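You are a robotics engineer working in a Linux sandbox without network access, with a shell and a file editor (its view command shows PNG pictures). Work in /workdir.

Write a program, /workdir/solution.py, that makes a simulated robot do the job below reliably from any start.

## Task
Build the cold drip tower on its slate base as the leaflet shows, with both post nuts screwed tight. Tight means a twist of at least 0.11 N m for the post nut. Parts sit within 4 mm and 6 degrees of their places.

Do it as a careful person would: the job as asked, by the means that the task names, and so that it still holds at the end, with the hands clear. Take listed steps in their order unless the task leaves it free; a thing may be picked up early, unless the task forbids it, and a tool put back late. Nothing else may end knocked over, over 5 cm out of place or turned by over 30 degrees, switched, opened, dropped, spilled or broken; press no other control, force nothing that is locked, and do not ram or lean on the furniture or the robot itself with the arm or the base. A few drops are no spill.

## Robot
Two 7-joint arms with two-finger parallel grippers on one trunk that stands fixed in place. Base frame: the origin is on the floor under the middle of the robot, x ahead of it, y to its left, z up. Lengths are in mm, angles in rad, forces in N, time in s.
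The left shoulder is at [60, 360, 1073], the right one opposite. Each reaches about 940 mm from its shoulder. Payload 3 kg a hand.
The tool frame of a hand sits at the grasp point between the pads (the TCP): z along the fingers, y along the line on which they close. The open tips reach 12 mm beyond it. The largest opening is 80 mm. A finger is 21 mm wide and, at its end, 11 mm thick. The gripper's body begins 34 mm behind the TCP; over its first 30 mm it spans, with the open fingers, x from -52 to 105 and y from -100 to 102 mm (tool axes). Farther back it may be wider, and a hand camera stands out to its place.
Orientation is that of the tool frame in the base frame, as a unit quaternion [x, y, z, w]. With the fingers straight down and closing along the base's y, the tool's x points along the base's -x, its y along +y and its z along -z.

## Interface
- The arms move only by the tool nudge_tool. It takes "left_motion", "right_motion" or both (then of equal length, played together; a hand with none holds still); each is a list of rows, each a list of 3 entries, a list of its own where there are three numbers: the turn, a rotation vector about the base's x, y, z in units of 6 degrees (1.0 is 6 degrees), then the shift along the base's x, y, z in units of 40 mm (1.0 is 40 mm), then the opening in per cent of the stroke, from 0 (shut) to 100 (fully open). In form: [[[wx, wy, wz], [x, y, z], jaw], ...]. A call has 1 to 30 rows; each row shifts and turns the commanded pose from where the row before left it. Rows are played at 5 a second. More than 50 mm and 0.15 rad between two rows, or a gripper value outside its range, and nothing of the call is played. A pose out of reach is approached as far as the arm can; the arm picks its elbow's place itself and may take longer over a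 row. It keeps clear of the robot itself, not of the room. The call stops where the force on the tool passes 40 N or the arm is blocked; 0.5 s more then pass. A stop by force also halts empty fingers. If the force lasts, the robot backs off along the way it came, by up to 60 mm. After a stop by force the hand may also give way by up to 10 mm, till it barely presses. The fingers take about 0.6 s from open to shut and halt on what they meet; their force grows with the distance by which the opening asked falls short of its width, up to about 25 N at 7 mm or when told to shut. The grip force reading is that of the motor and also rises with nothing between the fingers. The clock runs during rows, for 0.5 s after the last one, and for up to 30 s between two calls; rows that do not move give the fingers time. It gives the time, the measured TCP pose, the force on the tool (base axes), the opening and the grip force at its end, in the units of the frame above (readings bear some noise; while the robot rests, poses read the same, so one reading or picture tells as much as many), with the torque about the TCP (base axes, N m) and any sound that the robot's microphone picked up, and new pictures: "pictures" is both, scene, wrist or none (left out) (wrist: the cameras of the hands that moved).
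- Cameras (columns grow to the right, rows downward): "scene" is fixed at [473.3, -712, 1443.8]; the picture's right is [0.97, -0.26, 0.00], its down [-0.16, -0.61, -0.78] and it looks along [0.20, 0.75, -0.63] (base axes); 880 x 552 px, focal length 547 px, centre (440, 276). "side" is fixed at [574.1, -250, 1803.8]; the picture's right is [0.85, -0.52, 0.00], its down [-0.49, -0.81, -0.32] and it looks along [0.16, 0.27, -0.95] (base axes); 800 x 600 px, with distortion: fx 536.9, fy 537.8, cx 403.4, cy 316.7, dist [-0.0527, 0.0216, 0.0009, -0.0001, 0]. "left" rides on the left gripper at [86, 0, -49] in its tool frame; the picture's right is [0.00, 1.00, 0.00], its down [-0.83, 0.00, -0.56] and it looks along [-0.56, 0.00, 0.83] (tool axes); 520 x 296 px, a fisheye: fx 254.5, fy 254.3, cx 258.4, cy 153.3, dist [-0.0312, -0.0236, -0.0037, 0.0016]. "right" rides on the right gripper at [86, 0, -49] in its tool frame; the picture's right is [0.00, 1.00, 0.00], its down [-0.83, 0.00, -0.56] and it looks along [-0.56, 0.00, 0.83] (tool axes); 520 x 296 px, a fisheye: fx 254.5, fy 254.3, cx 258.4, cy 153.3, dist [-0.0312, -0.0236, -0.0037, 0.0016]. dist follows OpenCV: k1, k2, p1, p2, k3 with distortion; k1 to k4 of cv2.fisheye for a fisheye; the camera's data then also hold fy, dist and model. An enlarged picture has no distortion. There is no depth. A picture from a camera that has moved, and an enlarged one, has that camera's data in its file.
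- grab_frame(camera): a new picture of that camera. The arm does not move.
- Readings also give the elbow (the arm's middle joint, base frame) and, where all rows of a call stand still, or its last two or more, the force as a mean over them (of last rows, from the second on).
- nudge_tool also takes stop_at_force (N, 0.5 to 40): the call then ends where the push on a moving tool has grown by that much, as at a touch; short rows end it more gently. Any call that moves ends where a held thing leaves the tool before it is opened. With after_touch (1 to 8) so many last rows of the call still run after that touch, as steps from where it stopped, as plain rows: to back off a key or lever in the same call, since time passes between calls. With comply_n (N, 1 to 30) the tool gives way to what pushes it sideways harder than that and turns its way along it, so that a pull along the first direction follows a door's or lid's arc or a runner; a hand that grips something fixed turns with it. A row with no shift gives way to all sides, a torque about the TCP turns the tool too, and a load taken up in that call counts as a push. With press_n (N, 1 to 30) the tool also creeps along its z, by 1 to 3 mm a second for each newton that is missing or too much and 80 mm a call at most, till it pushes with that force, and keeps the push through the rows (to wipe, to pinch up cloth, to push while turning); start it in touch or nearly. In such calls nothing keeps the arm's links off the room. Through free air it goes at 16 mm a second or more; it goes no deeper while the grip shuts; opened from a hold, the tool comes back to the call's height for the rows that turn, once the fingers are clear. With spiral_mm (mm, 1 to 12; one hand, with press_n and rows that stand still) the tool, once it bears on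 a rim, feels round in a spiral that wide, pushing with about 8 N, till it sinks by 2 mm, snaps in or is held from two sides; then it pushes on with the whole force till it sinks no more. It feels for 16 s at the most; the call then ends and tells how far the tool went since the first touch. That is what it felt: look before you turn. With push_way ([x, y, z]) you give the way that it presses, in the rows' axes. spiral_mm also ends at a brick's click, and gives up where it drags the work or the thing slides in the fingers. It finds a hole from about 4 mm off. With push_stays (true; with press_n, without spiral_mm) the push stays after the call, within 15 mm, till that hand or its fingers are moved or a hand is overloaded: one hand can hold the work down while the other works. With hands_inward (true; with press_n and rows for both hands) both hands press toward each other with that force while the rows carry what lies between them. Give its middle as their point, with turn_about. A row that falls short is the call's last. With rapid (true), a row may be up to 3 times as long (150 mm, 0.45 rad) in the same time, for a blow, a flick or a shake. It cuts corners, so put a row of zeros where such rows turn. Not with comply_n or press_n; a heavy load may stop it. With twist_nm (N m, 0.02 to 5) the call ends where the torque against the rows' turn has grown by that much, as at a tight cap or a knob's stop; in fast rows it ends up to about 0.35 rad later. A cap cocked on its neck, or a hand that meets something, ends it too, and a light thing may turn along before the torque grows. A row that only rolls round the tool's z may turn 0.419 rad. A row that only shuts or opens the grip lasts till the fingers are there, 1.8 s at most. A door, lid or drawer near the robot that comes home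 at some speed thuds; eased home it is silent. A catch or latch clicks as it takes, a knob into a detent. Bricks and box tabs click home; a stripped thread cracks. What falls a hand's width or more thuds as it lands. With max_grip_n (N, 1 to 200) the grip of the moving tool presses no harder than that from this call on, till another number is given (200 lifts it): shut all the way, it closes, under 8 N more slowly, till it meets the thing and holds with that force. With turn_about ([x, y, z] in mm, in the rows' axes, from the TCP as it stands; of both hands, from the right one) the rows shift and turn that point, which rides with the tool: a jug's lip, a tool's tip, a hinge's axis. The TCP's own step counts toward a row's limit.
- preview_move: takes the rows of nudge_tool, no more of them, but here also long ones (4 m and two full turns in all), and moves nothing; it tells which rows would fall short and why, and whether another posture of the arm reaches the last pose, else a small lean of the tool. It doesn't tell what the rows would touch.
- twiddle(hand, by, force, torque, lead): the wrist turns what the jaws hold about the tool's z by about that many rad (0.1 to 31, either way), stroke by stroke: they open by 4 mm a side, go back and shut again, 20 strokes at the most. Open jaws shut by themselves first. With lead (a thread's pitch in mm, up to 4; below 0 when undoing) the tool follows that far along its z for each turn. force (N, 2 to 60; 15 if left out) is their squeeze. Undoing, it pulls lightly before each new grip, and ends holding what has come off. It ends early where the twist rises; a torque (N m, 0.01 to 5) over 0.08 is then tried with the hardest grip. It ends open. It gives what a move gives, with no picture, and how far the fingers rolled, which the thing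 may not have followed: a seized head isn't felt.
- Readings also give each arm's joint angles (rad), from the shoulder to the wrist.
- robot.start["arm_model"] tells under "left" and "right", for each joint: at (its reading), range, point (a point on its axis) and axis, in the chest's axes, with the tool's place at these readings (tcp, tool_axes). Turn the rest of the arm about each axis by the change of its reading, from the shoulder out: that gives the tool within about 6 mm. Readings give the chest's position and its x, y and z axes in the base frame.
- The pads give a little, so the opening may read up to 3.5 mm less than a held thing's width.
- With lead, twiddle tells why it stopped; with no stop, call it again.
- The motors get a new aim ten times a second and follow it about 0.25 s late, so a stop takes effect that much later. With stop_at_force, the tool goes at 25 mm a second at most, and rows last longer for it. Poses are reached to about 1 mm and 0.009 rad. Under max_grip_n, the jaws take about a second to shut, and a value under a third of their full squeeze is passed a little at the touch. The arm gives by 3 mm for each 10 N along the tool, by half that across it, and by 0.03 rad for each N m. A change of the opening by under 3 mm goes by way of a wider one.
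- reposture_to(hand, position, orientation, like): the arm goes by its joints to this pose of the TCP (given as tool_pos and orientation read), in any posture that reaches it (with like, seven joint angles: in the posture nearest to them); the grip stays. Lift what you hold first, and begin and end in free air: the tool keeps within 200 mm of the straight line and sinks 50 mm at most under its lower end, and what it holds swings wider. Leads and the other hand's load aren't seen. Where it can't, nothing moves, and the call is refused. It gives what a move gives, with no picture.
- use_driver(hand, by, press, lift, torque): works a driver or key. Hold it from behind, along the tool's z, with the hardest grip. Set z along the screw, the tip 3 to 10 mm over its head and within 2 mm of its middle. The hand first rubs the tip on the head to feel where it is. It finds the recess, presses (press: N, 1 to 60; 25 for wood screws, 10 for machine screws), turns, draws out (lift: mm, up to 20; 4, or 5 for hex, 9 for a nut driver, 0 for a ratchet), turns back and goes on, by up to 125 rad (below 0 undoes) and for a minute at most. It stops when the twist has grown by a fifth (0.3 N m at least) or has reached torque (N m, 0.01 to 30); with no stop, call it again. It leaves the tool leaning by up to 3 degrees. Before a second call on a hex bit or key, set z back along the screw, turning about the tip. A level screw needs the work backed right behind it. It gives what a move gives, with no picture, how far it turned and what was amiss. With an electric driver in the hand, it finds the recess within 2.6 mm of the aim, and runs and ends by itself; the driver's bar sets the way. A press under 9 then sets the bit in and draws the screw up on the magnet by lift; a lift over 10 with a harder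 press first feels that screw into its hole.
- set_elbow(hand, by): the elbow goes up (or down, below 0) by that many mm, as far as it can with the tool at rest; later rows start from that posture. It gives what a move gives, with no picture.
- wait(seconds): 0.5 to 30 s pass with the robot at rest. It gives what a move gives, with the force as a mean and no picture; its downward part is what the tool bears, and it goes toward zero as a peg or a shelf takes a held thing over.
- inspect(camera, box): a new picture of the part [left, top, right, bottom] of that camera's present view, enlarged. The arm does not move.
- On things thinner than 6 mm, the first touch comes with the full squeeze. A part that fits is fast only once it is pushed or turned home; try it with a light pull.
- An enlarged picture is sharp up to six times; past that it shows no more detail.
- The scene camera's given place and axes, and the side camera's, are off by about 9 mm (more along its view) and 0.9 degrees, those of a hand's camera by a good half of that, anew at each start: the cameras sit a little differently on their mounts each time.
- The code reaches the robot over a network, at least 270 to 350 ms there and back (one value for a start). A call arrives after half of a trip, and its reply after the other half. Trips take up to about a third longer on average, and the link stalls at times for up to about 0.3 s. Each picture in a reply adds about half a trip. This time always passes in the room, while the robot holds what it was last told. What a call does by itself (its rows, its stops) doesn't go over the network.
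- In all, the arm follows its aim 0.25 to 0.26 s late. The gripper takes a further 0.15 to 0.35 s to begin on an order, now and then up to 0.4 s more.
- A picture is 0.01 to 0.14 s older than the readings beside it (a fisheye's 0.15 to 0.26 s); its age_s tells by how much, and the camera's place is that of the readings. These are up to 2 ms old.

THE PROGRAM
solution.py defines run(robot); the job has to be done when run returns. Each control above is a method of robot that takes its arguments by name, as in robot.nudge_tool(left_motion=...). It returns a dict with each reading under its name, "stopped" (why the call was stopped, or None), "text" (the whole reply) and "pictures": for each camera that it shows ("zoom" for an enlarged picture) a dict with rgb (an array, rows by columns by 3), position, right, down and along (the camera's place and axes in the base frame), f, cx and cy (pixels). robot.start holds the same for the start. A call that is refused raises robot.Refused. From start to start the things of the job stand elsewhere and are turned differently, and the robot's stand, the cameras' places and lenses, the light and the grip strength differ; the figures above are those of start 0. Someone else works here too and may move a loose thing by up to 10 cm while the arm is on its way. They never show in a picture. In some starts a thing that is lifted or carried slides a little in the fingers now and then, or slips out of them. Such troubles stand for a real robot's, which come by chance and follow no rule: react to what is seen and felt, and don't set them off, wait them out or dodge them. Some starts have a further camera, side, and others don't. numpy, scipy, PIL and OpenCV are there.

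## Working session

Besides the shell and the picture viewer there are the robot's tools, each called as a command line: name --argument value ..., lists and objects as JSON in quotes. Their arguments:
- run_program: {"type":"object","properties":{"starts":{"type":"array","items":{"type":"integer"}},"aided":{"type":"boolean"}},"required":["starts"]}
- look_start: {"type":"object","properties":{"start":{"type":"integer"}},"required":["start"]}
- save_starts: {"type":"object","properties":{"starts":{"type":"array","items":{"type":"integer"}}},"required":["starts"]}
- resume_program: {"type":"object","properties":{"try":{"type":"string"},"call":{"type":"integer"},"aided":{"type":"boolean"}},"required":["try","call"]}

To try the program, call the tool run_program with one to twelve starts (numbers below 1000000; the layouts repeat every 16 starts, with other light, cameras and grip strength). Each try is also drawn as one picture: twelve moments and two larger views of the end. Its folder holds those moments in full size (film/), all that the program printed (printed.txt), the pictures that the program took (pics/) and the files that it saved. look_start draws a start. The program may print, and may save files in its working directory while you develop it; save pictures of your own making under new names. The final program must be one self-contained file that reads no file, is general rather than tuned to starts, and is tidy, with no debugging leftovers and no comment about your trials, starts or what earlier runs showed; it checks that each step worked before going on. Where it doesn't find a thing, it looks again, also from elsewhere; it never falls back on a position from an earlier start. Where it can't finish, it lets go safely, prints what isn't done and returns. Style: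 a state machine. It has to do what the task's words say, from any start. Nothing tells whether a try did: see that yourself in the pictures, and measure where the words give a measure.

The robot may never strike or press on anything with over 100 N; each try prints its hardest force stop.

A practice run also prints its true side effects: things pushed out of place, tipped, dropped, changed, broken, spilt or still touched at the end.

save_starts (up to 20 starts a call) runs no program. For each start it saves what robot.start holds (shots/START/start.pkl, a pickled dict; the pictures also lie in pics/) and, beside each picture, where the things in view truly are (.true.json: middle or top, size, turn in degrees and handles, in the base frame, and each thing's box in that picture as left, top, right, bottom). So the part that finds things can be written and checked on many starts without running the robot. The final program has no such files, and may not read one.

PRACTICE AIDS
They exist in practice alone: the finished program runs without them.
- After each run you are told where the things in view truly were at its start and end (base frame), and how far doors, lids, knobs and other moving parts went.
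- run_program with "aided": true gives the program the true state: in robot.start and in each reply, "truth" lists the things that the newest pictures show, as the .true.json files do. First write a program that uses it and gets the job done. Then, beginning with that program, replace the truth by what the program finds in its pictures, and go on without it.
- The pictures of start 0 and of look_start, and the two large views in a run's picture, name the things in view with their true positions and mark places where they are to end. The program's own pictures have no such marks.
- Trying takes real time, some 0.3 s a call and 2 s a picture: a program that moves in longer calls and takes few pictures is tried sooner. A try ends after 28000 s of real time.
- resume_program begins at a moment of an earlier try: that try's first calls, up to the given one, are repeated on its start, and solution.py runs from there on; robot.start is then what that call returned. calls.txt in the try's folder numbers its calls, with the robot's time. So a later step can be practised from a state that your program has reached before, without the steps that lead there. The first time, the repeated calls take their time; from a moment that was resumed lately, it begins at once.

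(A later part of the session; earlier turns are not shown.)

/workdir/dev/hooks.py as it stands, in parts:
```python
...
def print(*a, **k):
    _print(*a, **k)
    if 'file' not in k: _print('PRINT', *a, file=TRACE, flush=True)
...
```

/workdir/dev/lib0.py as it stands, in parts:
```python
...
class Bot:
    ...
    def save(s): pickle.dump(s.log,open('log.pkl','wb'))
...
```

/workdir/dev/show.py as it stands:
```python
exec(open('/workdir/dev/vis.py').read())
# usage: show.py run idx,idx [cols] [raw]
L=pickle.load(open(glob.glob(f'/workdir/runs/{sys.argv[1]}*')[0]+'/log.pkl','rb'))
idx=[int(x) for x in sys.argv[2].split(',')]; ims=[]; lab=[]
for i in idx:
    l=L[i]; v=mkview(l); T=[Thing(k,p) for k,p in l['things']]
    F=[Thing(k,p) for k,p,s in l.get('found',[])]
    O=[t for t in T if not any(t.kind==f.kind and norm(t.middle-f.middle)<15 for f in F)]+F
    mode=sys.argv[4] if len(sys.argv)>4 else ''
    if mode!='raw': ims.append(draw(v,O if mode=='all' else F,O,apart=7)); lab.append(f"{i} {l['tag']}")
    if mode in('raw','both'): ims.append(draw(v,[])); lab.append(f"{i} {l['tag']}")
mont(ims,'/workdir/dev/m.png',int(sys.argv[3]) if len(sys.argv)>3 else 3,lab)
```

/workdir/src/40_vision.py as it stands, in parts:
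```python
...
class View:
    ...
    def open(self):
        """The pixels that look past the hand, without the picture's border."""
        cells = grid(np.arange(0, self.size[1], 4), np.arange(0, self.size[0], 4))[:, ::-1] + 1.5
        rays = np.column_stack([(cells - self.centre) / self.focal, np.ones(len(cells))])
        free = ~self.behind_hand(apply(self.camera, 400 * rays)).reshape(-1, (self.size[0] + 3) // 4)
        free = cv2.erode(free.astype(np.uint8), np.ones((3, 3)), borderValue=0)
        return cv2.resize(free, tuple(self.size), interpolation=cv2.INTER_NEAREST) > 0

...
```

View /workdir/runs/019_start9/film.png

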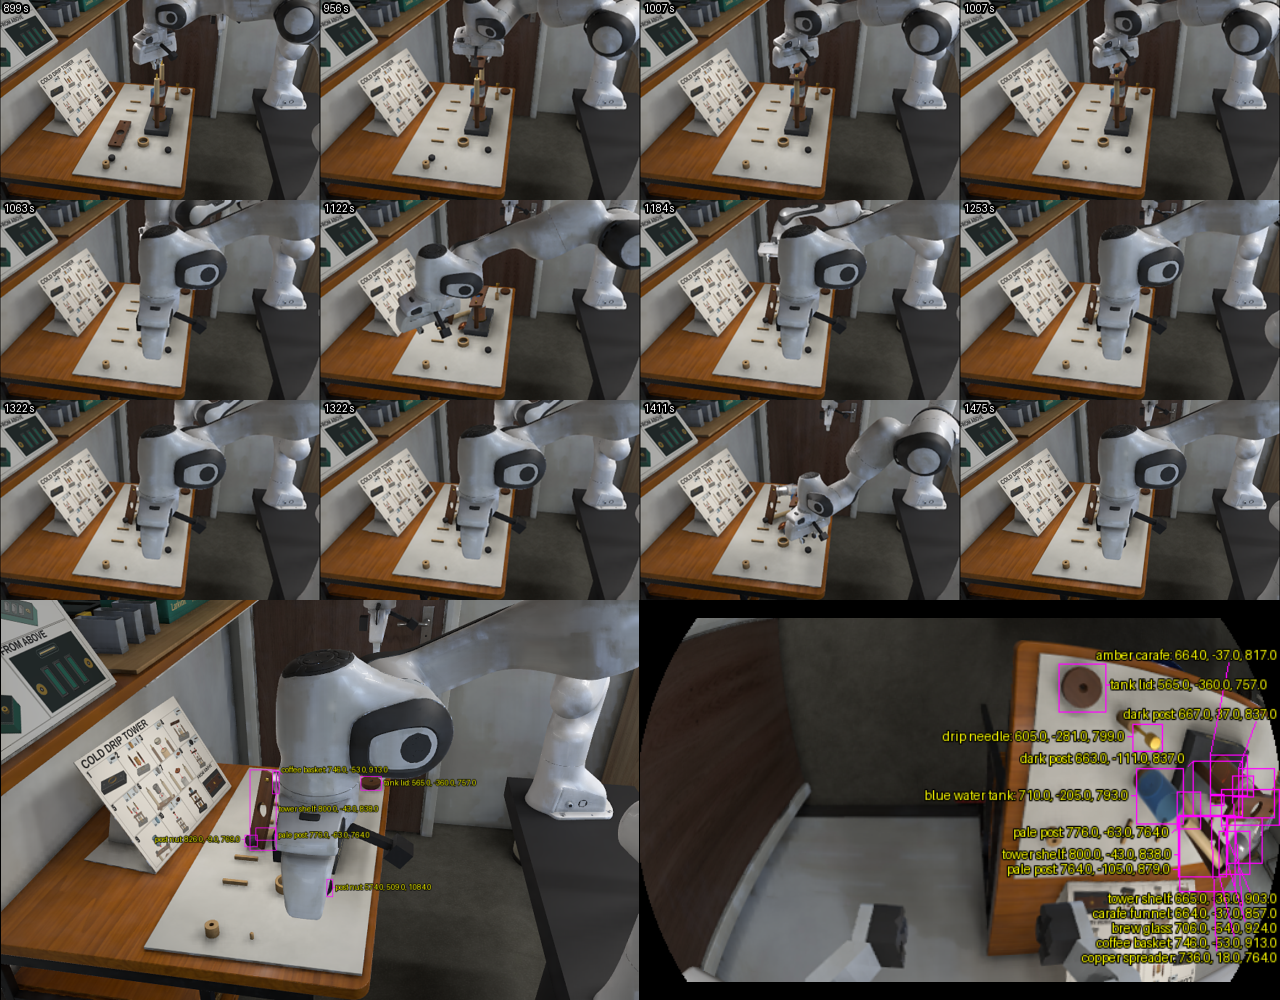

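```bash
cd /workdir && cat dev/tr.sh && cat dev/hooks.py && wc -l runs/019_start9/trace.txt && cut -c1-220 runs/019_start9/trace.txt | head -150
```

```text
#!/bin/bash
# usage: tr.sh run from_regex nlines [width]
awk -v p="$2" -v n="$3" '!f && $0~p {f=1} f && n-- >0' /workdir/runs/$1*/trace.txt | grep -v "not done" | sed -e "s/nudge_tool //; s/'stop_at_force': //; s/(left hand)//; s/(right hand)//; s/  */ /g; s/share=/s/; s/credit=/c/; s/stopped in row/STOP/" | cut -c1-${4:-150}
import pickle, time, os, traceback
np.set_printoptions(precision=1, suppress=True, linewidth=220)
LOG = []; TAG = {'tag': '', 'n': 0, 'clock': 0, 'truth': {}}; TRACE = open('trace.txt', 'w')
def tr(*a):
    print(*a, file=TRACE, flush=True)
_print = print
def print(*a, **k):
    _print(*a, **k)
    if 'file' not in k: _print('PRINT', *a, file=TRACE, flush=True)
class Spy:
    def __init__(s, r): s.r = r; s.start = r.start; s.Refused = r.Refused
    def __getattr__(s, name):
        f = getattr(s.r, name)
        def call(**k):
            TAG['n'] += 1
            r = f(**k)
            TAG['clock'] = r.get('clock', TAG['clock'])
            if r.get('truth'):
                T = r['truth']; TAG['truth'] = T.get('things', T) if isinstance(T, dict) else T
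            if name not in ('inspect', 'grab_frame'):
                h = k.get('hand') or ('left' if 'left_motion' in k else 'right')
                opt = {a: b for a, b in k.items() if 'motion' not in a}
                extra = [l for l in r['text'].splitlines() if not l.startswith(('left_', 'right_', 'chest', 'clock', 'left joints', 'right joints'))]
                q = r[h + '_joint angles']
                if abs(q[2]) > 0.6 or abs(q[4]) > 1.5: extra.append(f"Q {q} ypr={np.degrees(Rotation.from_matrix(Rotation.from_quat(r[h+'_orientation']).as_matrix() @ DOWNWARD).as_euler('ZXY'))}")
                if opt or extra:
                    tr(f"    #{TAG['n']} {name} {opt} p={r[h+'_tool_pos']} F={r[h+'_wrist_force']} M={r[h+'_moment']} gap={r[h+'_finger_gap']}", ' | '.join(extra).replace('the force on the tool changed by as much as was asked; the commanded pose now lies on the row\'s line, as far along as the tool got', 'FORCE')[:420])
            return r
        return call
_look = Arm.look_at_box
def _logged(self, box):
    v = _look(self, box)
    LOG.append(dict(tag=TAG['tag'], arm=self.name, f=v.focal, c=v.centre + .5, stated=v.stated, mount=v.mount, tool=v.tool, gap=v.gap, truth=TAG['truth'],
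                    things=[(t.kind, t.pose.copy()) for t in self.room.things], held=self.room.things.index(self.held) if self.held else None,
                    png=cv2.imencode('.png', v.rgb)[1].tobytes()))
    v.index = len(LOG) - 1
    return v
Arm.look_at_box = _logged
_locate = locate
def locate(views, thing, *a, **k):
    f, s = _locate(views, thing, *a, **k)
    if TAG['tag'].split()[0] not in ('get_ready', 'choose', 'seek', 'survey'):
        e = LOG[views[0].index]; e.setdefault('found', []).append((f.kind, f.pose, s))
        tr(f"    v{views[0].index} {thing.kind} share={s:.2f} credit={credit(views, f, s):.2f} d={spot(f.pose) - spot(thing.pose)} at={spot(f.pose)} lean={f.pose[:2, 2] / DEG}")
    return f, s
_search = search
def search(views, kind, room, places, others, upright=True, count=4):
    t0 = time.process_time(); F = _search(views, kind, room, places, others, upright, count)
    tr(f"    search {kind} up={upright} n={len(places)} v{views[0].index}..{views[-1].index} {time.process_time() - t0:.0f}s", [(t.middle.round().astype(int).tolist(), round(float(c), 2)) for t, c in F[:4]])
    return F
_examine = Scout.examine
def _confirm(self, g):
    t, s, c = _examine(self, g); tr(f"    examine {g.kind} {g.middle} v{len(LOG) - 1} ->", t.middle, round(lean(t.pose) / DEG), round(s, 2), round(c, 2)); return t, s, c
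Scout.examine = _confirm
def _wrap(name):
    f = getattr(Builder, name)
    def g(self, *a, **k):
        j = self.job
        TAG['tag'] = name + (' ' + j.thing.kind if j else '')
        tr(f"{TAG['tag']} #{TAG['n']} t={TAG['clock']} cpu={time.process_time():.0f}" + (f" {j.arm.name} cost={j.cost:.0f} step={j.step and LEAFLET.index(j.step)} from={j.thing.middle} tilt={lean(j.pick) / DEG - 180:.0f}" if name == 'approach' else '')
           + (f" short={self.shortfall():.2f} tool={j.arm.limb.state(j.arm.tool)[3:] / DEG}" if name in ('insert', 'release', 'screw') else ''))
        if name in ('insert', 'approach', 'release'):
            SNAP[TAG['n']] = snapshot(self)
        if AIDED and name in ('verify', 'screw', 'tighten', 'finish') and j:
            self.robot.grab_frame(camera=j.arm.name); TAG['n'] -= 0; P = j.thing.middle
            tr('    TRUTH', [(t['name'][-7:], [int(c) for c in t['centre']], int(t['yaw']), t['tilt']) for t in TAG['truth'] if norm(np.array(t['centre']) - P) < (100 if j.thing.kind == 'nut' else 15)])
        return f(self, *a, **k)
    g.__name__ = name; setattr(Builder, name, g)
SNAP = {}
def snapshot(b):
    T = b.room.things; ix = lambda t: T.index(t) if t in T else None; j = b.job
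    st = b.robot.start
    return dict(start=dict(arm_model=st['arm_model'], pictures={h: {k: v for k, v in st['pictures'][h].items() if k != 'rgb'} for h in ('left', 'right')}), lag=[(a.lag.copy(), a.misreading.copy()) for a in b.arms], state=TAG['tag'].split()[0], things=[(t.kind, t.pose.copy()) for t in T], seated={LEAFLET.index(s): ix(t) for s, t in b.seated.items()}, vetted=[ix(t) for t in b.vetted if t in T], tight=[LEAFLET.index(s) for s in b.tight],
                arms=[(a.mount.copy(), a.aim.copy(), a.opening, ix(a.held), a.grip, a.eye) for a in b.arms],
                job=(ix(j.thing), j.target.copy(), j.step and LEAFLET.index(j.step), b.arms.index(j.arm), j.pick.copy(), j.cost))
def restore(b, S):
    T = b.room.things = [Thing(k, np.array(p)) for k, p in S['things']]; b.room.base = T[0]
    b.seated = {LEAFLET[k]: T[i] for k, i in S['seated'].items()}; b.vetted = [T[i] for i in S['vetted']]; b.tight = {LEAFLET[k] for k in S.get('tight', [])}; b.surveys = 1
    for a, (m, aim, op, h, g, eye) in zip(b.arms, S['arms']):
        a.mount[:] = m; a.aim = np.array(aim); a.opening = op; a.held = None if h is None else T[h]; a.grip = None if g is None else np.array(g); a.eye = np.array(eye); a.lag, a.misreading = S.get('lag', [[np.zeros(3)] * 2] * 2)[b.arms.index(a)] + np.zeros((2, 3))
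        if a.held: a.held.pose = a.tool @ a.grip; a.width = a.gap
    i, tg, st, ai, pk, c = S['job']; b.job = Job(T[i], np.array(tg), None if st is None else LEAFLET[st], b.arms[ai], np.array(pk), c, T[i].pose)
for _n in 'get_ready choose survey approach seek grasp lift carry align insert screw tighten release verify recover let_go recheck finish review'.split():
    if hasattr(Builder, _n): _wrap(_n)
def run(robot):
    global AIDED; AIDED = 'truth' in robot.start
    try:
        spy = Spy(robot)
        if 'RESUME' in globals():
            spy.start = dict(robot.wait(seconds=0.5)); spy.start.update(RESUME['start']); RESUME['n'] += 1
            for p in spy.start['pictures'].values(): p['rgb'] = np.zeros((296, 520, 3))
        b = Builder(spy)
        if 'RESUME' in globals():
            restore(b, RESUME); TAG['n'] = RESUME['n']; nxt = globals().get('EXPERIMENT') and (lambda: EXPERIMENT(b)) or getattr(b, RESUME['state'])
            b.get_ready = lambda: nxt
            TAG['tag'] = 'resume'
        b.run()
    except Exception:
        tr(traceback.format_exc()); raise
    finally:
        pickle.dump(LOG, open('log.pkl', 'wb')); pickle.dump(SNAP, open('snap.pkl', 'wb')); tr('END', TAG['n'], TAG['clock'], time.process_time())
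184 runs/019_start9/trace.txt
    #306 nudge_tool {} p=[665.6, 39.9, 1064.5] F=[0.3, 0.2, 0.1] M=[-0.01, -0.02, -0.02] gap=79.7 Q [0.991, 0.536, -0.66, 1.447, 0.333, 1.293, -0.365] ypr=[-38.1  -0.4   1.1]
    #308 nudge_tool {} p=[665.7, 40.1, 1114.1] F=[0.1, -0.1, 1.3] M=[-0.04, -0.02, 0.02] gap=79.7 Q [0.995, 0.527, -0.698, 1.339, 0.335, 1.414, -0.358] ypr=[-38.1  -0.4   1.1]
    #310 nudge_tool {} p=[574.3, 520.4, 1090.5] F=[-0.3, 0.5, -0.5] M=[-0.02, 0.02, -0.01] gap=79.7 Q [0.85, -0.091, -1.124, 2.061, -0.094, 1.124, -0.239] ypr=[-0.5  0.1  0.1]
    #311 reposture_to {'hand': 'left', 'position': [575.0, 520.0, 1090.0], 'like': [np.float64(-0.30104848568345877), 0, 0, 2.05, 0, 1.1, np.float64(-0.30104848568345877)], 'orientation': [0.0, 1.0, 0.0, 0.0]} p=[574.8, 
choose shelf #311 t=921.0 cpu=1
approach shelf #311 t=921.0 cpu=3 left cost=12 step=10 from=[824.7  85.8 763.5] tilt=-22
    v0 shelf share=0.97 credit=0.90 d=[ 0.  -0.6 -0.1] at=[824.7  85.2 758.3] lean=[ 0. -0.]
    #317 nudge_tool {'stop_at_force': 6} p=[823.6, 108.4, 779.5] F=[-0.3, -0.3, -0.1] M=[-0.01, 0.0, 0.0] gap=75.5 
grasp shelf #317 t=938.7 cpu=3
    v1 shelf share=0.98 credit=0.79 d=[ 0.3 -0.   0.1] at=[825.1  85.1 758.4] lean=[ 0. -0.]
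    #319 nudge_tool {'stop_at_force': 6} p=[825.2, 107.8, 774.1] F=[-0.3, 0.5, 0.0] M=[-0.03, -0.02, 0.0] gap=75.5 
lift shelf #320 t=943.1 cpu=4
    #321 nudge_tool {'stop_at_force': 15} p=[825.0, 107.2, 809.3] F=[0.0, 0.4, -1.2] M=[0.01, 0.01, 0.03] gap=55.0 
    v2 shelf share=0.96 credit=0.75 d=[0.4 0.5 0.2] at=[825.1  85.3 793.9] lean=[0.  0.1]
    v2 shelf share=0.94 credit=0.72 d=[ 0.1 -0.2 -0. ] at=[825.2  85.1 793.7] lean=[0.  0.1]
carry shelf #322 t=945.4 cpu=4
align shelf #323 t=955.5 cpu=7
    v3 shelf share=0.95 credit=0.77 d=[0.1 0.4 0.2] at=[ 663.2  -38.9 1075. ] lean=[ 0.  -0.1]
    v3 shelf share=0.93 credit=0.77 d=[ 0.1 -0.2 -0. ] at=[ 663.3  -39.2 1074.8] lean=[ 0.  -0.1]
    v3 pale post share=0.97 credit=0.88 d=[-0.3 -0.1  0. ] at=[664.2  34.5 906.5] lean=[0. 0.]
    v3 pale post share=0.00 credit=0.00 d=[-1. -1.  0.] at=[ 663.6 -114.4  906.5] lean=[0. 0.]
    #325 nudge_tool {'stop_at_force': 5} p=[664.3, -17.9, 1076.1] F=[0.4, 0.4, -1.0] M=[0.01, 0.0, -0.04] gap=55.0 
    v4 shelf share=0.96 credit=0.78 d=[-0.   0.3  0.2] at=[ 664.9  -39.6 1060.3] lean=[ 0.1 -0.1]
    v4 shelf share=0.95 credit=0.78 d=[ 0.  -0.3 -0. ] at=[ 664.9  -39.9 1060.1] lean=[ 0.1 -0.1]
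    v4 pale post share=0.96 credit=0.88 d=[0.3 0.1 0. ] at=[664.6  34.6 906.5] lean=[0. 0.]
    v4 pale post share=0.00 credit=0.00 d=[-1. -1.  0.] at=[ 663.6 -114.4  906.5] lean=[0. 0.]
    #327 nudge_tool {'stop_at_force': 5} p=[664.5, -17.7, 1066.9] F=[0.5, -0.3, -0.8] M=[0.03, 0.02, 0.02] gap=55.0 
insert shelf #327 t=961.5 cpu=8 short=26.70 tool=[-90.    0.  -21.9]
    #328 nudge_tool {'stop_at_force': 3.5} p=[664.8, -17.6, 1040.2] F=[-0.4, 0.9, -0.4] M=[-0.01, 0.01, 0.02] gap=55.0 stopped in row 21 (left hand): FORCE
release shelf #328 t=966.5 cpu=8 short=0.07 tool=[-89.8   0.1 -22. ]
verify shelf #330 t=970.4 cpu=8
    TRUTH [('r shelf', [665, -39, 1029], -90, 0)]
    v5 shelf share=0.95 credit=0.84 d=[ 0.2  0.4 -0.1] at=[ 664.8  -39.1 1024.4] lean=[ 0.1 -0. ]
    v5 shelf share=0.95 credit=0.83 d=[0.2 0.4 0. ] at=[ 664.8  -39.  1024.5] lean=[0. 0.]
choose shelf #332 t=970.4 cpu=8
approach nut #332 t=970.4 cpu=9 left cost=7 step=11 from=[814.7 244.  758.3] tilt=0
    v6 nut share=0.78 credit=0.73 d=[ 0.2 -0.9 -0. ] at=[814.9 243.1 748.4] lean=[ 0.  -0.1]
    #336 nudge_tool {'stop_at_force': 6} p=[813.9, 242.2, 769.9] F=[0.1, 0.3, 0.8] M=[0.01, 0.02, 0.01] gap=47.2 
grasp nut #336 t=985.1 cpu=10
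    v7 nut share=0.69 credit=0.58 d=[-0.  -0.3  0.3] at=[814.9 242.9 748.7] lean=[ 0.1 -0.1]
    #338 nudge_tool {'stop_at_force': 6} p=[815.6, 243.1, 764.2] F=[0.2, 0.1, 0.7] M=[0.01, -0.02, 0.0] gap=47.2 
lift nut #339 t=989.6 cpu=10
    #340 nudge_tool {'stop_at_force': 15} p=[815.2, 242.9, 799.3] F=[0.2, -0.3, 0.6] M=[0.02, 0.0, 0.0] gap=25.1 
    v8 nut share=0.87 credit=0.71 d=[ 0.9 -0.   0.2] at=[815.3 242.5 783.8] lean=[ 0.  -0.1]
    v8 nut share=0.82 credit=0.68 d=[-0.1 -0.5  0. ] at=[815.2 242.  783.5] lean=[0.  0.1]
carry nut #341 t=991.8 cpu=11
align nut #343 t=1001.0 cpu=11
    v9 nut share=0.93 credit=0.79 d=[-0.3  0.3  0.2] at=[ 663.3   34.6 1074.2] lean=[ 0.  -0.1]
    v9 nut share=0.88 credit=0.75 d=[ 0.3 -0.3  0. ] at=[ 663.5   34.4 1074. ] lean=[-0.1 -0.1]
    v9 pale post share=0.93 credit=0.54 d=[-0.2 -0.   0. ] at=[664.3  34.6 906.5] lean=[0. 0.]
    #345 nudge_tool {'stop_at_force': 5} p=[663.6, 35.1, 1076.8] F=[-0.2, -0.1, -0.5] M=[0.01, 0.02, -0.01] gap=25.1 
    v10 nut share=0.92 credit=0.79 d=[-0.3  0.3  0.2] at=[ 664.2   35.4 1061.3] lean=[ 0.  -0.2]
    v10 nut share=0.87 credit=0.75 d=[ 0.3 -0.3  0. ] at=[ 664.4   35.1 1061.1] lean=[-0.1 -0.1]
    v10 pale post share=0.97 credit=0.57 d=[ 0.1 -0.1  0. ] at=[664.5  34.5 906.5] lean=[0. 0.]
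    #347 nudge_tool {'stop_at_force': 5} p=[664.0, 34.5, 1067.6] F=[0.5, -0.1, -0.4] M=[0.05, -0.01, 0.01] gap=25.1 
insert nut #347 t=1007.3 cpu=12 short=9.46 tool=[-45.4  -0.3   0.4]
    #348 nudge_tool {'stop_at_force': 3.5} p=[663.6, 34.3, 1057.7] F=[1.2, -0.1, -0.2] M=[0.0, -0.03, 0.02] gap=24.9 
release nut #348 t=1009.5 cpu=12 short=-0.43 tool=[-45.4  -0.2   0.2]
verify nut #350 t=1013.4 cpu=12
    TRUTH [('le post', [673, 43, 978], -94, 12), ('r shelf', [665, -40, 1030], -91, 1), ('ost nut', [663, 31, 1050], 161, 12)]
    v11 nut share=0.37 credit=0.34 d=[-1.1 -3.2 -1.4] at=[ 663.3   31.3 1041.1] lean=[-1.4 -1.9]
    v11 nut share=0.27 credit=0.25 d=[-2.1 -2.7  0. ] at=[ 662.3   31.9 1042.5] lean=[0. 0.]
choose nut #352 t=1013.4 cpu=13
approach nut #352 t=1013.4 cpu=13 left cost=6 step=11 from=[ 662.3   31.9 1052.3] tilt=-0
    v12 nut share=0.37 credit=0.33 d=[ 0.3 -0.1 -0.2] at=[ 662.6   31.8 1042.3] lean=[-0. -0.]
PRINT approach: the nut is not where it was
recover nut #354 t=1016.7 cpu=13
    #356 nudge_tool {'stop_at_force': 15} p=[660.9, 31.3, 1152.5] F=[0.5, -0.4, 0.3] M=[-0.02, 0.02, 0.01] gap=46.8 
recheck nut #356 t=1021.0 cpu=13
    v13 nut share=0.74 credit=0.70 d=[ 2.   0.9 -0.8] at=[ 664.4   32.7 1041.7] lean=[-7.5 -9.3]
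    examine nut [ 662.3   31.9 1052.3] v14 -> [ 663.1   31.1 1051.3] 12 0.74 0.7
choose nut #360 t=1029.2 cpu=15
approach nut #360 t=1029.2 cpu=19 right cost=9 step=11 from=[ 663.1   31.1 1051.3] tilt=-12
    #362 reposture_to {'hand': 'left', 'position': [575.0, 520.0, 1090.0], 'like': [np.float64(-0.30104848568345877), 0, 0, 2.05, 0, 1.1, np.float64(-0.30104848568345877)], 'orientation': [0.0, 1.0, 0.0, 0.0]} p=[574.6, 
    v15 nut share=0.84 credit=0.59 d=[ 0.2 -0.  -0.5] at=[ 664.6   32.7 1041.2] lean=[-7.6 -9.2]
    #366 nudge_tool {'stop_at_force': 6} p=[661.9, 29.8, 1062.2] F=[-0.4, -1.2, -0.2] M=[0.0, 0.0, -0.05] gap=47.0 
grasp nut #366 t=1053.1 cpu=19
    v16 nut share=0.77 credit=0.61 d=[-0.4 -0.2  0.3] at=[ 664.2   32.5 1041.5] lean=[-7.3 -9.5]
    #368 nudge_tool {'stop_at_force': 6} p=[661.5, 30.0, 1056.7] F=[-0.5, 0.0, -0.1] M=[-0.01, 0.0, -0.02] gap=47.0 
lift nut #369 t=1057.1 cpu=20
    #370 nudge_tool {'stop_at_force': 15} p=[662.2, 29.8, 1092.6] F=[-0.1, -0.9, -1.9] M=[-0.02, 0.01, 0.05] gap=24.5 
    v17 nut share=0.89 credit=0.70 d=[-0.6  0.6 -0.1] at=[ 663.9   33.3 1077.3] lean=[-7.5 -9.3]
    v17 nut share=0.91 credit=0.72 d=[-0.1 -0.2 -0. ] at=[ 663.8   33.1 1077.4] lean=[-7.5 -9.2]
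carry nut #371 t=1059.3 cpu=20
align nut #372 t=1062.7 cpu=20
    v18 nut share=0.96 credit=0.80 d=[ 0.2  0.2 -0.1] at=[ 663.7   34.7 1073.7] lean=[-0.5 -0.2]
    v18 nut share=0.96 credit=0.81 d=[-0.2 -0.2 -0. ] at=[ 663.6   34.5 1073.8] lean=[-0.4 -0.2]
    v18 pale post share=0.19 credit=0.10 d=[0.1 0.9 0. ] at=[664.6  35.5 906.5] lean=[0. 0.]
    #374 nudge_tool {'stop_at_force': 5} p=[665.0, 33.7, 1076.2] F=[0.3, -0.5, -0.9] M=[0.03, 0.0, -0.01] gap=24.5 
    v19 nut share=0.95 credit=0.83 d=[ 0.2  0.2 -0.1] at=[ 664.8   34.5 1060.4] lean=[-0.   0.3]
    v19 nut share=0.96 credit=0.83 d=[-0.1 -0.1 -0. ] at=[ 664.6   34.4 1060.5] lean=[0.  0.4]
    v19 pale post share=0.18 credit=0.05 d=[ 1.1 -0.1  0. ] at=[665.6  34.5 906.5] lean=[0. 0.]
    #376 nudge_tool {'stop_at_force': 5} p=[665.0, 33.6, 1067.4] F=[-0.7, 0.6, -1.3] M=[-0.03, -0.01, -0.02] gap=24.6 
insert nut #376 t=1069.0 cpu=21 short=9.35 tool=[42.3  0.4 -0. ]
    #377 nudge_tool {'stop_at_force': 3.5} p=[664.8, 33.8, 1057.7] F=[-0.3, 0.0, -1.0] M=[-0.02, 0.0, -0.02] gap=24.6 
release nut #377 t=1071.3 cpu=21 short=-0.35 tool=[42.3  0.4 -0. ]
verify nut #379 t=1075.1 cpu=21
    TRUTH [('le post', [697, 48, 967], -111, 40), ('r shelf', [719, -34, 1019], -99, 29), ('ost nut', [743, 35, 1024], 136, 40)]
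    v20 nut share=0.20 credit=0.07 d=[ 2.  -2.8 -3. ] at=[ 666.5   31.8 1039.5] lean=[ 0.6 -0.6]
PRINT verify: the nut is not seen in its place
recover nut #381 t=1075.1 cpu=22
    #383 nudge_tool {'stop_at_force': 15} p=[665.1, 32.4, 1158.0] F=[-0.5, 0.2, -0.5] M=[-0.01, -0.03, 0.0] gap=47.5 
recheck nut #383 t=1080.0 cpu=22
    #384 nudge_tool {} p=[574.1, -519.8, 1090.2] F=[-0.4, 0.0, -0.4] M=[-0.01, 0.01, 0.02] gap=47.5 heard: thud, thud
    v21 nut share=0.22 credit=0.12 d=[5.1 3.7 2.8] at=[ 669.6   38.3 1045.2] lean=[9.1 7. ]
    examine nut [ 664.5   34.5 1052.3] v22 -> [ 671.1   39.5 1054.9] 12 0.22 0.12
seek nut #388 t=1096.1 cpu=24
    search nut up=True n=4408 v23..24 1s [([782, -25, 758], 0.32), ([734, 43, 758], 0.27), ([726, -25, 758], 0.18)]
PRINT seek: there is no place to look from
recover #393 t=1108.1 cpu=25
    #394 nudge_tool {'stop_at_force': 15} p=[664.2, 93.2, 1066.9] F=[-0.7, -0.4, 0.7] M=[0.0, -0.02, 0.01] gap=46.8 
    #395 nudge_tool {'stop_at_force': 15} p=[574.3, -519.6, 1110.3] F=[-0.4, 0.2, -0.3] M=[0.02, -0.01, -0.01] gap=47.5 
choose #395 t=1113.4 cpu=25
survey #395 t=1113.4 cpu=25
    #409 reposture_to {'hand': 'left', 'position': [575.0, 520.0, 1090.0], 'like': [np.float64(-0.30104848568345877), 0, 0, 2.05, 0, 1.1, np.float64(-0.30104848568345877)], 'orientation': [0.0, 1.0, 0.0, 0.0]} p=[575.0, 
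    search nut up=True n=24805 v25..36 7s [([825, -9, 758], 0.37), ([493, 319, 750], 0.25), ([798, -9, 759], 0.23)]
    #425 nudge_tool {} p=[805.6, 3.3, 953.6] F=[-0.5, -0.7, 0.6] M=[-0.04, 0.02, 0.03] gap=46.8 Q [0.087, 1.031, 0.656, 1.0, -0.62, 1.016, -2.991] ypr=[150.1  -0.   14.7]
    #427 nudge_tool {} p=[805.8, 3.5, 953.8] F=[0.2, 0.3, 0.9] M=[0.02, -0.02, -0.02] gap=46.8 Q [0.087, 1.031, 0.656, 1.002, -0.62, 1.016, -2.991] ypr=[150.1  -0.   14.7]
    examine nut [825.5  -8.8 758.4] v38 -> [825.1  -8.4 761. ] 7 0.36 0.35
    #429 nudge_tool {} p=[522.8, 310.7, 945.5] F=[0.2, 0.0, 0.6] M=[-0.01, 0.01, -0.02] gap=46.8 Q [-0.806, -0.084, 0.918, 2.492, 0.105, 0.698, -3.372] ypr=[165.1  -0.    0.2]
    #430 nudge_tool {} p=[520.2, 312.0, 944.8] F=[-0.2, 0.0, -0.1] M=[0.01, -0.02, -0.02] gap=46.8 Q [-0.805, -0.093, 0.915, 2.501, 0.115, 0.698, -3.382] ypr=[165.1  -0.    0.2]
    #432 nudge_tool {} p=[491.9, 348.2, 945.3] F=[-0.5, 0.2, -0.5] M=[-0.01, -0.03, 0.03] gap=46.8 Q [-1.025, -0.286, 1.08, 2.585, 0.384, 0.73, -1.827] ypr=[-90.1   0.1  -0.1]
    examine nut [492.9 318.9 750.4] v40 -> [494.8 316.5 751.5] 8 0.16 0.06
    search ring up=True n=24805 v25..36 5s [([804, -42, 758], 0.23), ([770, -85, 759], 0.19), ([782, -30, 759], 0.18)]
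    search nut up=False n=24805 v25..36 13s [([603, 5, 764], 0.33), ([603, -23, 765], 0.32), ([601, -81, 764], 0.31), ([602, -61, 763], 0.3)]
    #434 nudge_tool {} p=[574.5, 520.9, 1089.8] F=[0.2, 0.6, 0.8] M=[0.02, 0.0, -0.02] gap=46.8 Q [-1.737, -0.215, 1.365, 2.058, 0.234, 1.141, -0.476] ypr=[ 0.  -0.2  0.1]
    #435 reposture_to {'hand': 'left', 'position': [575.0, 520.0, 1090.0], 'like': [np.float64(-0.30104848568345877), 0, 0, 2.05, 0, 1.1, np.float64(-0.30104848568345877)], 'orientation': [0.0, 1.0, 0.0, 0.0]} p=[574.9, 
    examine nut [599.1 -83.3 761.9] v42 -> [596.8 -83.4 768.1] 91 0.24 0.13
choose #439 t=1263.5 cpu=61
survey #439 t=1263.5 cpu=61
    search nut up=True n=24805 v43..54 6s [([824, -9, 758], 0.33), ([495, 293, 750], 0.25), ([511, 370, 750], 0.22)]
    examine nut [823.7  -8.8 758.1] v56 -> [824.9  -7.9 760.4] 8 0.4 0.4
    examine nut [495.4 292.8 750.3] v58 -> [489.4 292.6 754.5] 7 0.18 0.06
    search ring up=True n=24805 v43..54 5s [([801, -54, 759], 0.22), ([768, -56, 759], 0.2), ([779, -36, 759], 0.19)]
    search nut up=False n=24805 v43..54 13s [([602, -68, 763], 0.35), ([603, -45, 761], 0.34), ([603, 4, 765], 0.33), ([603, 4, 765], 0.32)]
choose #476 t=1385.7 cpu=96
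approach nut #476 t=1385.7 cpu=96 left cost=6 step=11 from=[595.7 160.6 758.3] tilt=0
    v59 nut share=0.74 credit=0.71 d=[ 1.2 -0.7 -0.1] at=[596.9 160.  748.4] lean=[ 0. -0.]
    #480 nudge_tool {'stop_at_force': 6} p=[596.2, 160.4, 770.3] F=[0.3, -0.4, 0.0] M=[-0.03, -0.02, 0.02] gap=46.8 
grasp nut #480 t=1416.7 cpu=97
    v60 nut share=0.73 credit=0.67 d=[0.1 0.1 0.4] at=[597.  160.1 748.8] lean=[ 0.1 -0.1]
    #482 nudge_tool {'stop_at_force': 6} p=[597.6, 159.3, 764.1] F=[0.3, -0.4, 0.3] M=[0.02, 0.0, -0.02] gap=46.8 
lift nut #483 t=1421.0 cpu=97
    #484 nudge_tool {'stop_at_force': 15} p=[597.8, 160.6, 799.3] F=[0.5, 0.0, -0.4] M=[0.03, -0.01, 0.02] gap=24.8 
    v61 nut share=0.87 credit=0.80 d=[0.3 0.4 0.2] at=[597.  161.4 783.4] lean=[0.5 0.1]
    v61 nut share=0.83 credit=0.76 d=[ 0.2 -0.2 -0. ] at=[597.3 161.2 783.2] lean=[0.5 0.2]
carry nut #485 t=1423.3 cpu=97
    #486 nudge_tool {} p=[663.9, 34.4, 1089.4] F=[0.4, 0.0, 0.3] M=[0.03, 0.01, -0.03] gap=24.8 Q [-0.045, 0.515, 0.707, 1.435, -0.339, 1.306, -0.956] ypr=[-93.8   0.5  -0.3]
align nut #486 t=1429.9 cpu=98
    v62 nut share=0.90 credit=0.81 d=[0.  0.4 0.2] at=[ 664.1   35.5 1073.9] lean=[-0.  0.]
```

```bash
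cd /workdir && python3 dev/show.py 019 9,10,11,12,13,14 3 raw; ls runs/ | tail -30; ls runs/019_start9 runs/019_start9/film; grep -n "" runs/019_start9/calls.txt | sed -n 1,60p | cut -c1-200
```

```text
008_start3
009_start0
009_start1
009_start2
009_start3
009_start4
009_start5
009_start6
009_start7
010_start10
010_start11
010_start12
010_start13
010_start14
010_start15
010_start8
010_start9
011_start3
011_start5
012_start3
013_start3
014_start5
015_start3
015_start4
015_start5
015_start9
016_start9
017_start9
018_start9
019_start9
runs/019_start9:
calls.txt
film
film.png
log.pkl
pics
printed.txt
snap.pkl
solution.py
trace.txt

runs/019_start9/film:
00_899s.png
01_956s.png
02_1007s.png
03_1007s.png
04_1063s.png
05_1122s.png
06_1184s.png
07_1253s.png
08_1322s.png
09_1322s.png
10_1411s.png
11_1475s.png
1:1 4.0 s nudge_tool
2:2 7.2 s nudge_tool
3:3 12.4 s nudge_tool
4:4 12.8 s inspect
5:5 18.9 s nudge_tool
6:6 23.6 s nudge_tool
7:7 23.9 s inspect
8:8 28.2 s nudge_tool
9:9 28.6 s inspect
10:10 32.9 s nudge_tool
11:11 33.2 s inspect
12:12 37.6 s nudge_tool
13:13 37.9 s inspect
14:14 40.8 s nudge_tool
15:15 41.1 s inspect
16:16 45.9 s nudge_tool
17:17 46.2 s inspect
18:18 51.1 s nudge_tool
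19:19 51.4 s inspect
20:20 54.5 s nudge_tool
21:21 54.9 s inspect
22:22 62.1 s nudge_tool
23:23 64.1 s nudge_tool
24:24 68.4 s nudge_tool
25:25 68.7 s inspect
26:26 73.1 s nudge_tool
27:27 73.4 s inspect
28:28 77.6 s nudge_tool
29:29 78.0 s inspect
30:30 82.5 s nudge_tool
31:31 82.8 s inspect
32:32 85.7 s nudge_tool
33:33 86.1 s inspect
34:34 90.7 s nudge_tool
35:35 91.0 s inspect
36:36 95.9 s nudge_tool
37:37 96.2 s inspect
38:38 99.3 s nudge_tool
39:39 99.6 s inspect
40:40 116.3 s nudge_tool
41:41 118.3 s nudge_tool
42:42 122.1 s nudge_tool
43:43 122.5 s inspect
44:44 126.0 s nudge_tool
45:45 126.3 s inspect
46:46 129.9 s nudge_tool
47:47 130.3 s inspect
48:48 133.5 s nudge_tool
49:49 133.9 s inspect
50:50 137.6 s nudge_tool
51:51 137.9 s inspect
52:52 141.2 s nudge_tool
53:53 141.6 s inspect
54:54 147.3 s nudge_tool
55:55 150.9 s nudge_tool
56:56 151.3 s inspect
57:57 154.8 s nudge_tool
58:58 155.1 s inspect
59:59 158.7 s nudge_tool
60:60 159.1 s inspect
```

View /workdir/dev/m.png

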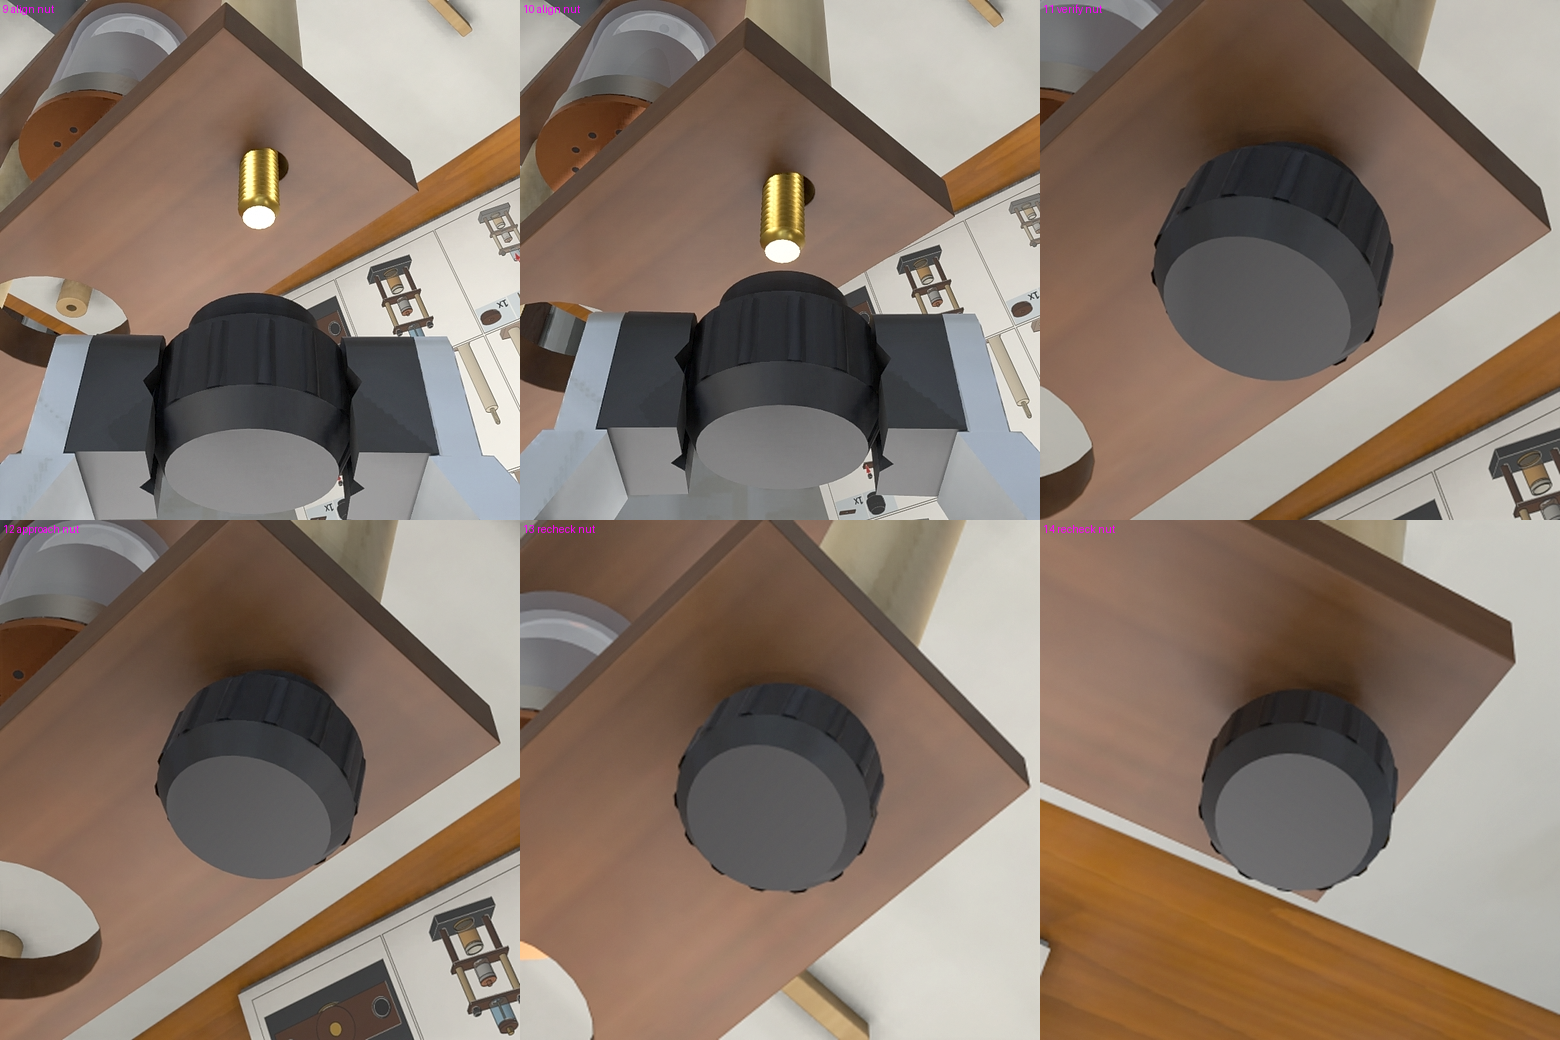

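```bash
cd /workdir && for r in 015_start3 015_start4 015_start5 015_start9 016 017 018; do echo "=== $r"; grep -n "insert nut" runs/$r*/trace.txt | head -3; dev/tr.sh $r "^insert nut" 14 260; done
```

```text
=== 015_start3
=== 015_start4
=== 015_start5
=== 015_start9
38:insert nut #90 t=289.3 cpu=95 short=4.48 tool=[-30.1  -0.  -11.8]
393:insert nut #341 t=907.7 cpu=168 short=16.66 tool=[-38.5  -0.3   1.3]
520:insert nut #370 t=1223.1 cpu=172 short=16.29 tool=[146.   -0.    0.5]
insert nut #90 t=289.3 cpu=95 short=4.48 tool=[-30.1 -0. -11.8]
 #91 {5} p=[595.0, 161.1, 767.4] F=[-0.5, -0.3, 0.4] M=[-0.01, 0.03, -0.01] gap=25.5 STOP 6 : FORCE
release nut #91 t=291.4 cpu=95 short=0.58 tool=[-30.1 -0. -11.8]
verify nut #93 t=295.2 cpu=95
 v37 nut s0.63 c0.60 d=[-0.2 0.5 1.4] at=[595.5 161.2 749.9] lean=[-1.3 0.5]
choose nut #94 t=295.2 cpu=96
approach carafe #94 t=295.2 cpu=99 left cost=4 step=0 from=[572. 315.9 787.5] tilt=0
 v38 carafe s0.82 c0.56 d=[ 0.4 -0.5 -0.2] at=[572.4 315.4 748.3] lean=[-0.1 0.1]
grasp carafe #99 t=315.9 cpu=99
 #100 {6} p=[572.4, 315.4, 818.9] F=[0.3, -0.7, -0.6] M=[0.01, -0.02, 0.03] gap=80.0 
 v39 carafe s0.67 c0.49 d=[-0.3 -0.2 0.3] at=[572.1 315.2 748.5] lean=[-0. 0.1]
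 #102 {6} p=[571.9, 314.6, 815.0] F=[0.5, 0.4, -0.7] M=[-0.06, 0.0, 0.01] gap=80.0 
 v40 carafe s0.70 c0.49 d=[ 0.2 -0.2 0.7] at=[572.4 314.8 749.3] lean=[-0.5 0.6]
 v40 carafe s0.57 c0.40 d=[ 0.2 -0.2 0. ] at=[572.5 314.9 748.5] lean=[-0.1 0.2]
=== 016
=== 017
88:insert nut #365 t=1076.5 cpu=16 short=18.84 tool=[-37.6  -0.2   0.9]
insert nut #365 t=1076.5 cpu=16 short=18.84 tool=[-37.6 -0.2 0.9]
 #366 {5} p=[664.3, 34.1, 1059.2] F=[0.8, 0.5, 0.2] M=[-0.03, -0.05, -0.03] gap=25.2 STOP 10 : FORCE | Q [2.817, -0.817, -1.932, 1.424, -0.756, 1.428, 0.23] ypr=[-37.6 -0.1 0.8]
NUTEXP 366
>> start z 1059.3 [('dark p', [665.0, 34.0, 837.0], -106.0, 0), ('pale p', [665.0, 34.0, 977.0], -92.0, 1), ('post n', [666.0, 33.0, 1052.0], 172.0, 1)]
 #368 {} p=[664.0, 34.6, 1059.2] F=[-0.6, 0.7, -0.3] M=[0.02, 0.03, 0.06] gap=36.1 Q [2.815, -0.817, -1.932, 1.426, -0.754, 1.428, 0.23] ypr=[-37.6 -0.1 0.8]
>> open z 1059.3 [('dark p', [665.0, 34.0, 837.0], -106.0, 0), ('pale p', [664.0, 35.0, 977.0], -91.0, 0), ('post n', [664.0, 34.0, 1051.0], 172.0, 0)]
 #370 {20} p=[666.4, 31.5, 1052.8] F=[-0.5, 0.2, 0.4] M=[0.01, 0.02, -0.03] gap=36.1 Q [2.831, -0.829, -1.943, 1.415, -0.763, 1.424, 0.232] ypr=[-37.6 -0.2 0.9]
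 #371 {} p=[665.4, 34.0, 1052.7] F=[-0.2, 1.1, 0.1] M=[-0.03, 0.0, -0.01] gap=36.1 left hand out of reach, approached as far as the arm can: row 7 (row 7: joint 1, 7 at its end (1 is at the shoulder); short by 2.0 mm and 0.122 rad) | Q [2.855, -0.763, -2.026, 
 #372 {} p=[665.4, 33.8, 1053.1] F=[0.0, -0.8, 0.6] M=[-0.02, -0.03, -0.01] gap=25.4 Q [2.854, -0.763, -2.026, 1.435, -0.675, 1.377, 2.072] ypr=[70. 0.9 0.3]
>> shut z 1053.2 [('dark p', [665.0, 34.0, 837.0], -106.0, 0), ('pale p', [665.0, 34.0, 977.0], -91.0, 1), ('post n', [666.0, 34.0, 1052.0], 172.0, 1)]
 #374 {} p=[666.0, 33.9, 1053.2] F=[-0.8, 0.7, -0.6] M=[0.0, 0.02, -0.01] gap=25.4 Q [2.803, -0.871, -1.883, 1.417, -0.813, 1.449, 1.131] ypr=[12.7 0.4 0.8]
>> free 1 z 1053.3 [('dark p', [665.0, 34.0, 837.0], -106.0, 0), ('pale p', [666.0, 34.0, 977.0], -148.0, 0), ('post n', [666.0, 34.0, 1051.0], 115.0, 0)]
 #376 {} p=[665.6, 33.1, 1053.2] F=[0.5, 0.8, -0.3] M=[0.0, 0.04, 0.0] gap=25.4 Q [2.782, -0.965, -1.773, 1.403, -0.937, 1.522, 0.182] ypr=[-44.4 0.2 1.1]
>> free 1 z 1053.3 [('dark p', [665.0, 34.0, 837.0], -106.0, 0), ('pale p', [665.0, 33.0, 977.0], 155.0, 1), ('post n', [666.0, 33.0, 1052.0], 58.0, 1)]
=== 018
61:insert nut #350 t=1009.7 cpu=17 short=18.02 tool=[-93.8  -0.1   1.5]
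insert nut #350 t=1009.7 cpu=17 short=18.02 tool=[-93.8 -0.1 1.5]
 #351 {5} p=[664.3, 35.0, 1057.6] F=[0.4, 0.3, 0.1] M=[-0.03, -0.01, 0.04] gap=25.1 heard: thud | STOP 10 : FORCE
NUTEXP 351 left
>> start t 1012.5 z 1057.6 sw 11 [('pale p', [664.0, 33.0, 977.0], -91.0, 0), ('post n', [664.0, 33.0, 1051.0], 115.0, 0)]
 #354 {20} p=[664.4, 35.0, 1057.5] F=[-0.9, 0.3, 0.0] M=[0.01, 0.01, -0.01] gap=36.3 
 #355 {20} p=[664.8, 35.5, 1053.5] F=[0.0, -0.6, 0.3] M=[0.01, -0.02, 0.01] gap=36.3 
 #356 {} p=[664.5, 35.6, 1053.9] F=[-0.4, -0.8, 0.6] M=[-0.01, 0.01, 0.0] gap=36.3 Q [1.107, 0.574, -0.799, 1.487, 0.417, 1.253, 1.689] ypr=[81.9 -0.3 -0.2]
 #357 {} p=[664.6, 35.7, 1053.7] F=[-0.4, -0.4, -0.5] M=[-0.02, 0.03, 0.01] gap=25.4 Q [1.105, 0.574, -0.796, 1.487, 0.417, 1.253, 1.682] ypr=[81.4 -0.3 -0.2]
 #358 {'press_n': 7, 'twist_nm': 0.16} p=[664.3, 34.1, 1052.8] F=[-0.5, -0.2, 5.7] M=[-0.14, -0.06, 0.02] gap=25.3 
>> stroke 0 t 1025.3 z 1052.8 sw -2 [('pale p', [666.0, 33.0, 977.0], -97.0, 1), ('post n', [667.0, 33.0, 1050.0], -177.0, 1)]
 #361 {20} p=[665.0, 35.1, 1048.5] F=[0.0, 0.2, 0.5] M=[0.01, -0.01, 0.01] gap=35.5 
 #362 {20} p=[664.3, 35.6, 1050.6] F=[-0.4, 0.7, -0.4] M=[0.02, 0.0, -0.02] gap=35.5 
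 #365 {'press_n': 7, 'twist_nm': 0.16} p=[665.3, 35.1, 1049.5] F=[-0.7, 0.5, 6.7] M=[0.05, 0.07, 0.01] gap=25.2 
>> stroke 1 t 1039.7 z 1049.5 sw -8 [('pale p', [667.0, 33.0, 977.0], -102.0, 1), ('post n', [667.0, 33.0, 1049.0], -106.0, 1)]
```

```bash
cd /workdir && python3 -c "
from PIL import Image
ims=[Image.open(f'runs/019_start9/film/{n}.png') for n in ['01_956s','02_1007s','03_1007s','05_1122s']]
print([i.size for i in ims])
w,h=ims[0].size
W=Image.new('RGB',(4*400,800))
for k,i in enumerate(ims):
    W.paste(i.crop((int(w*.35),0,int(w*.35)+int(h*.75/2),int(h*.75))).resize((400,800),Image.LANCZOS),(400*k,0))
W.save('dev/m.png')
"
```

```text
[(640, 400), (640, 400), (640, 400), (640, 400)]
```

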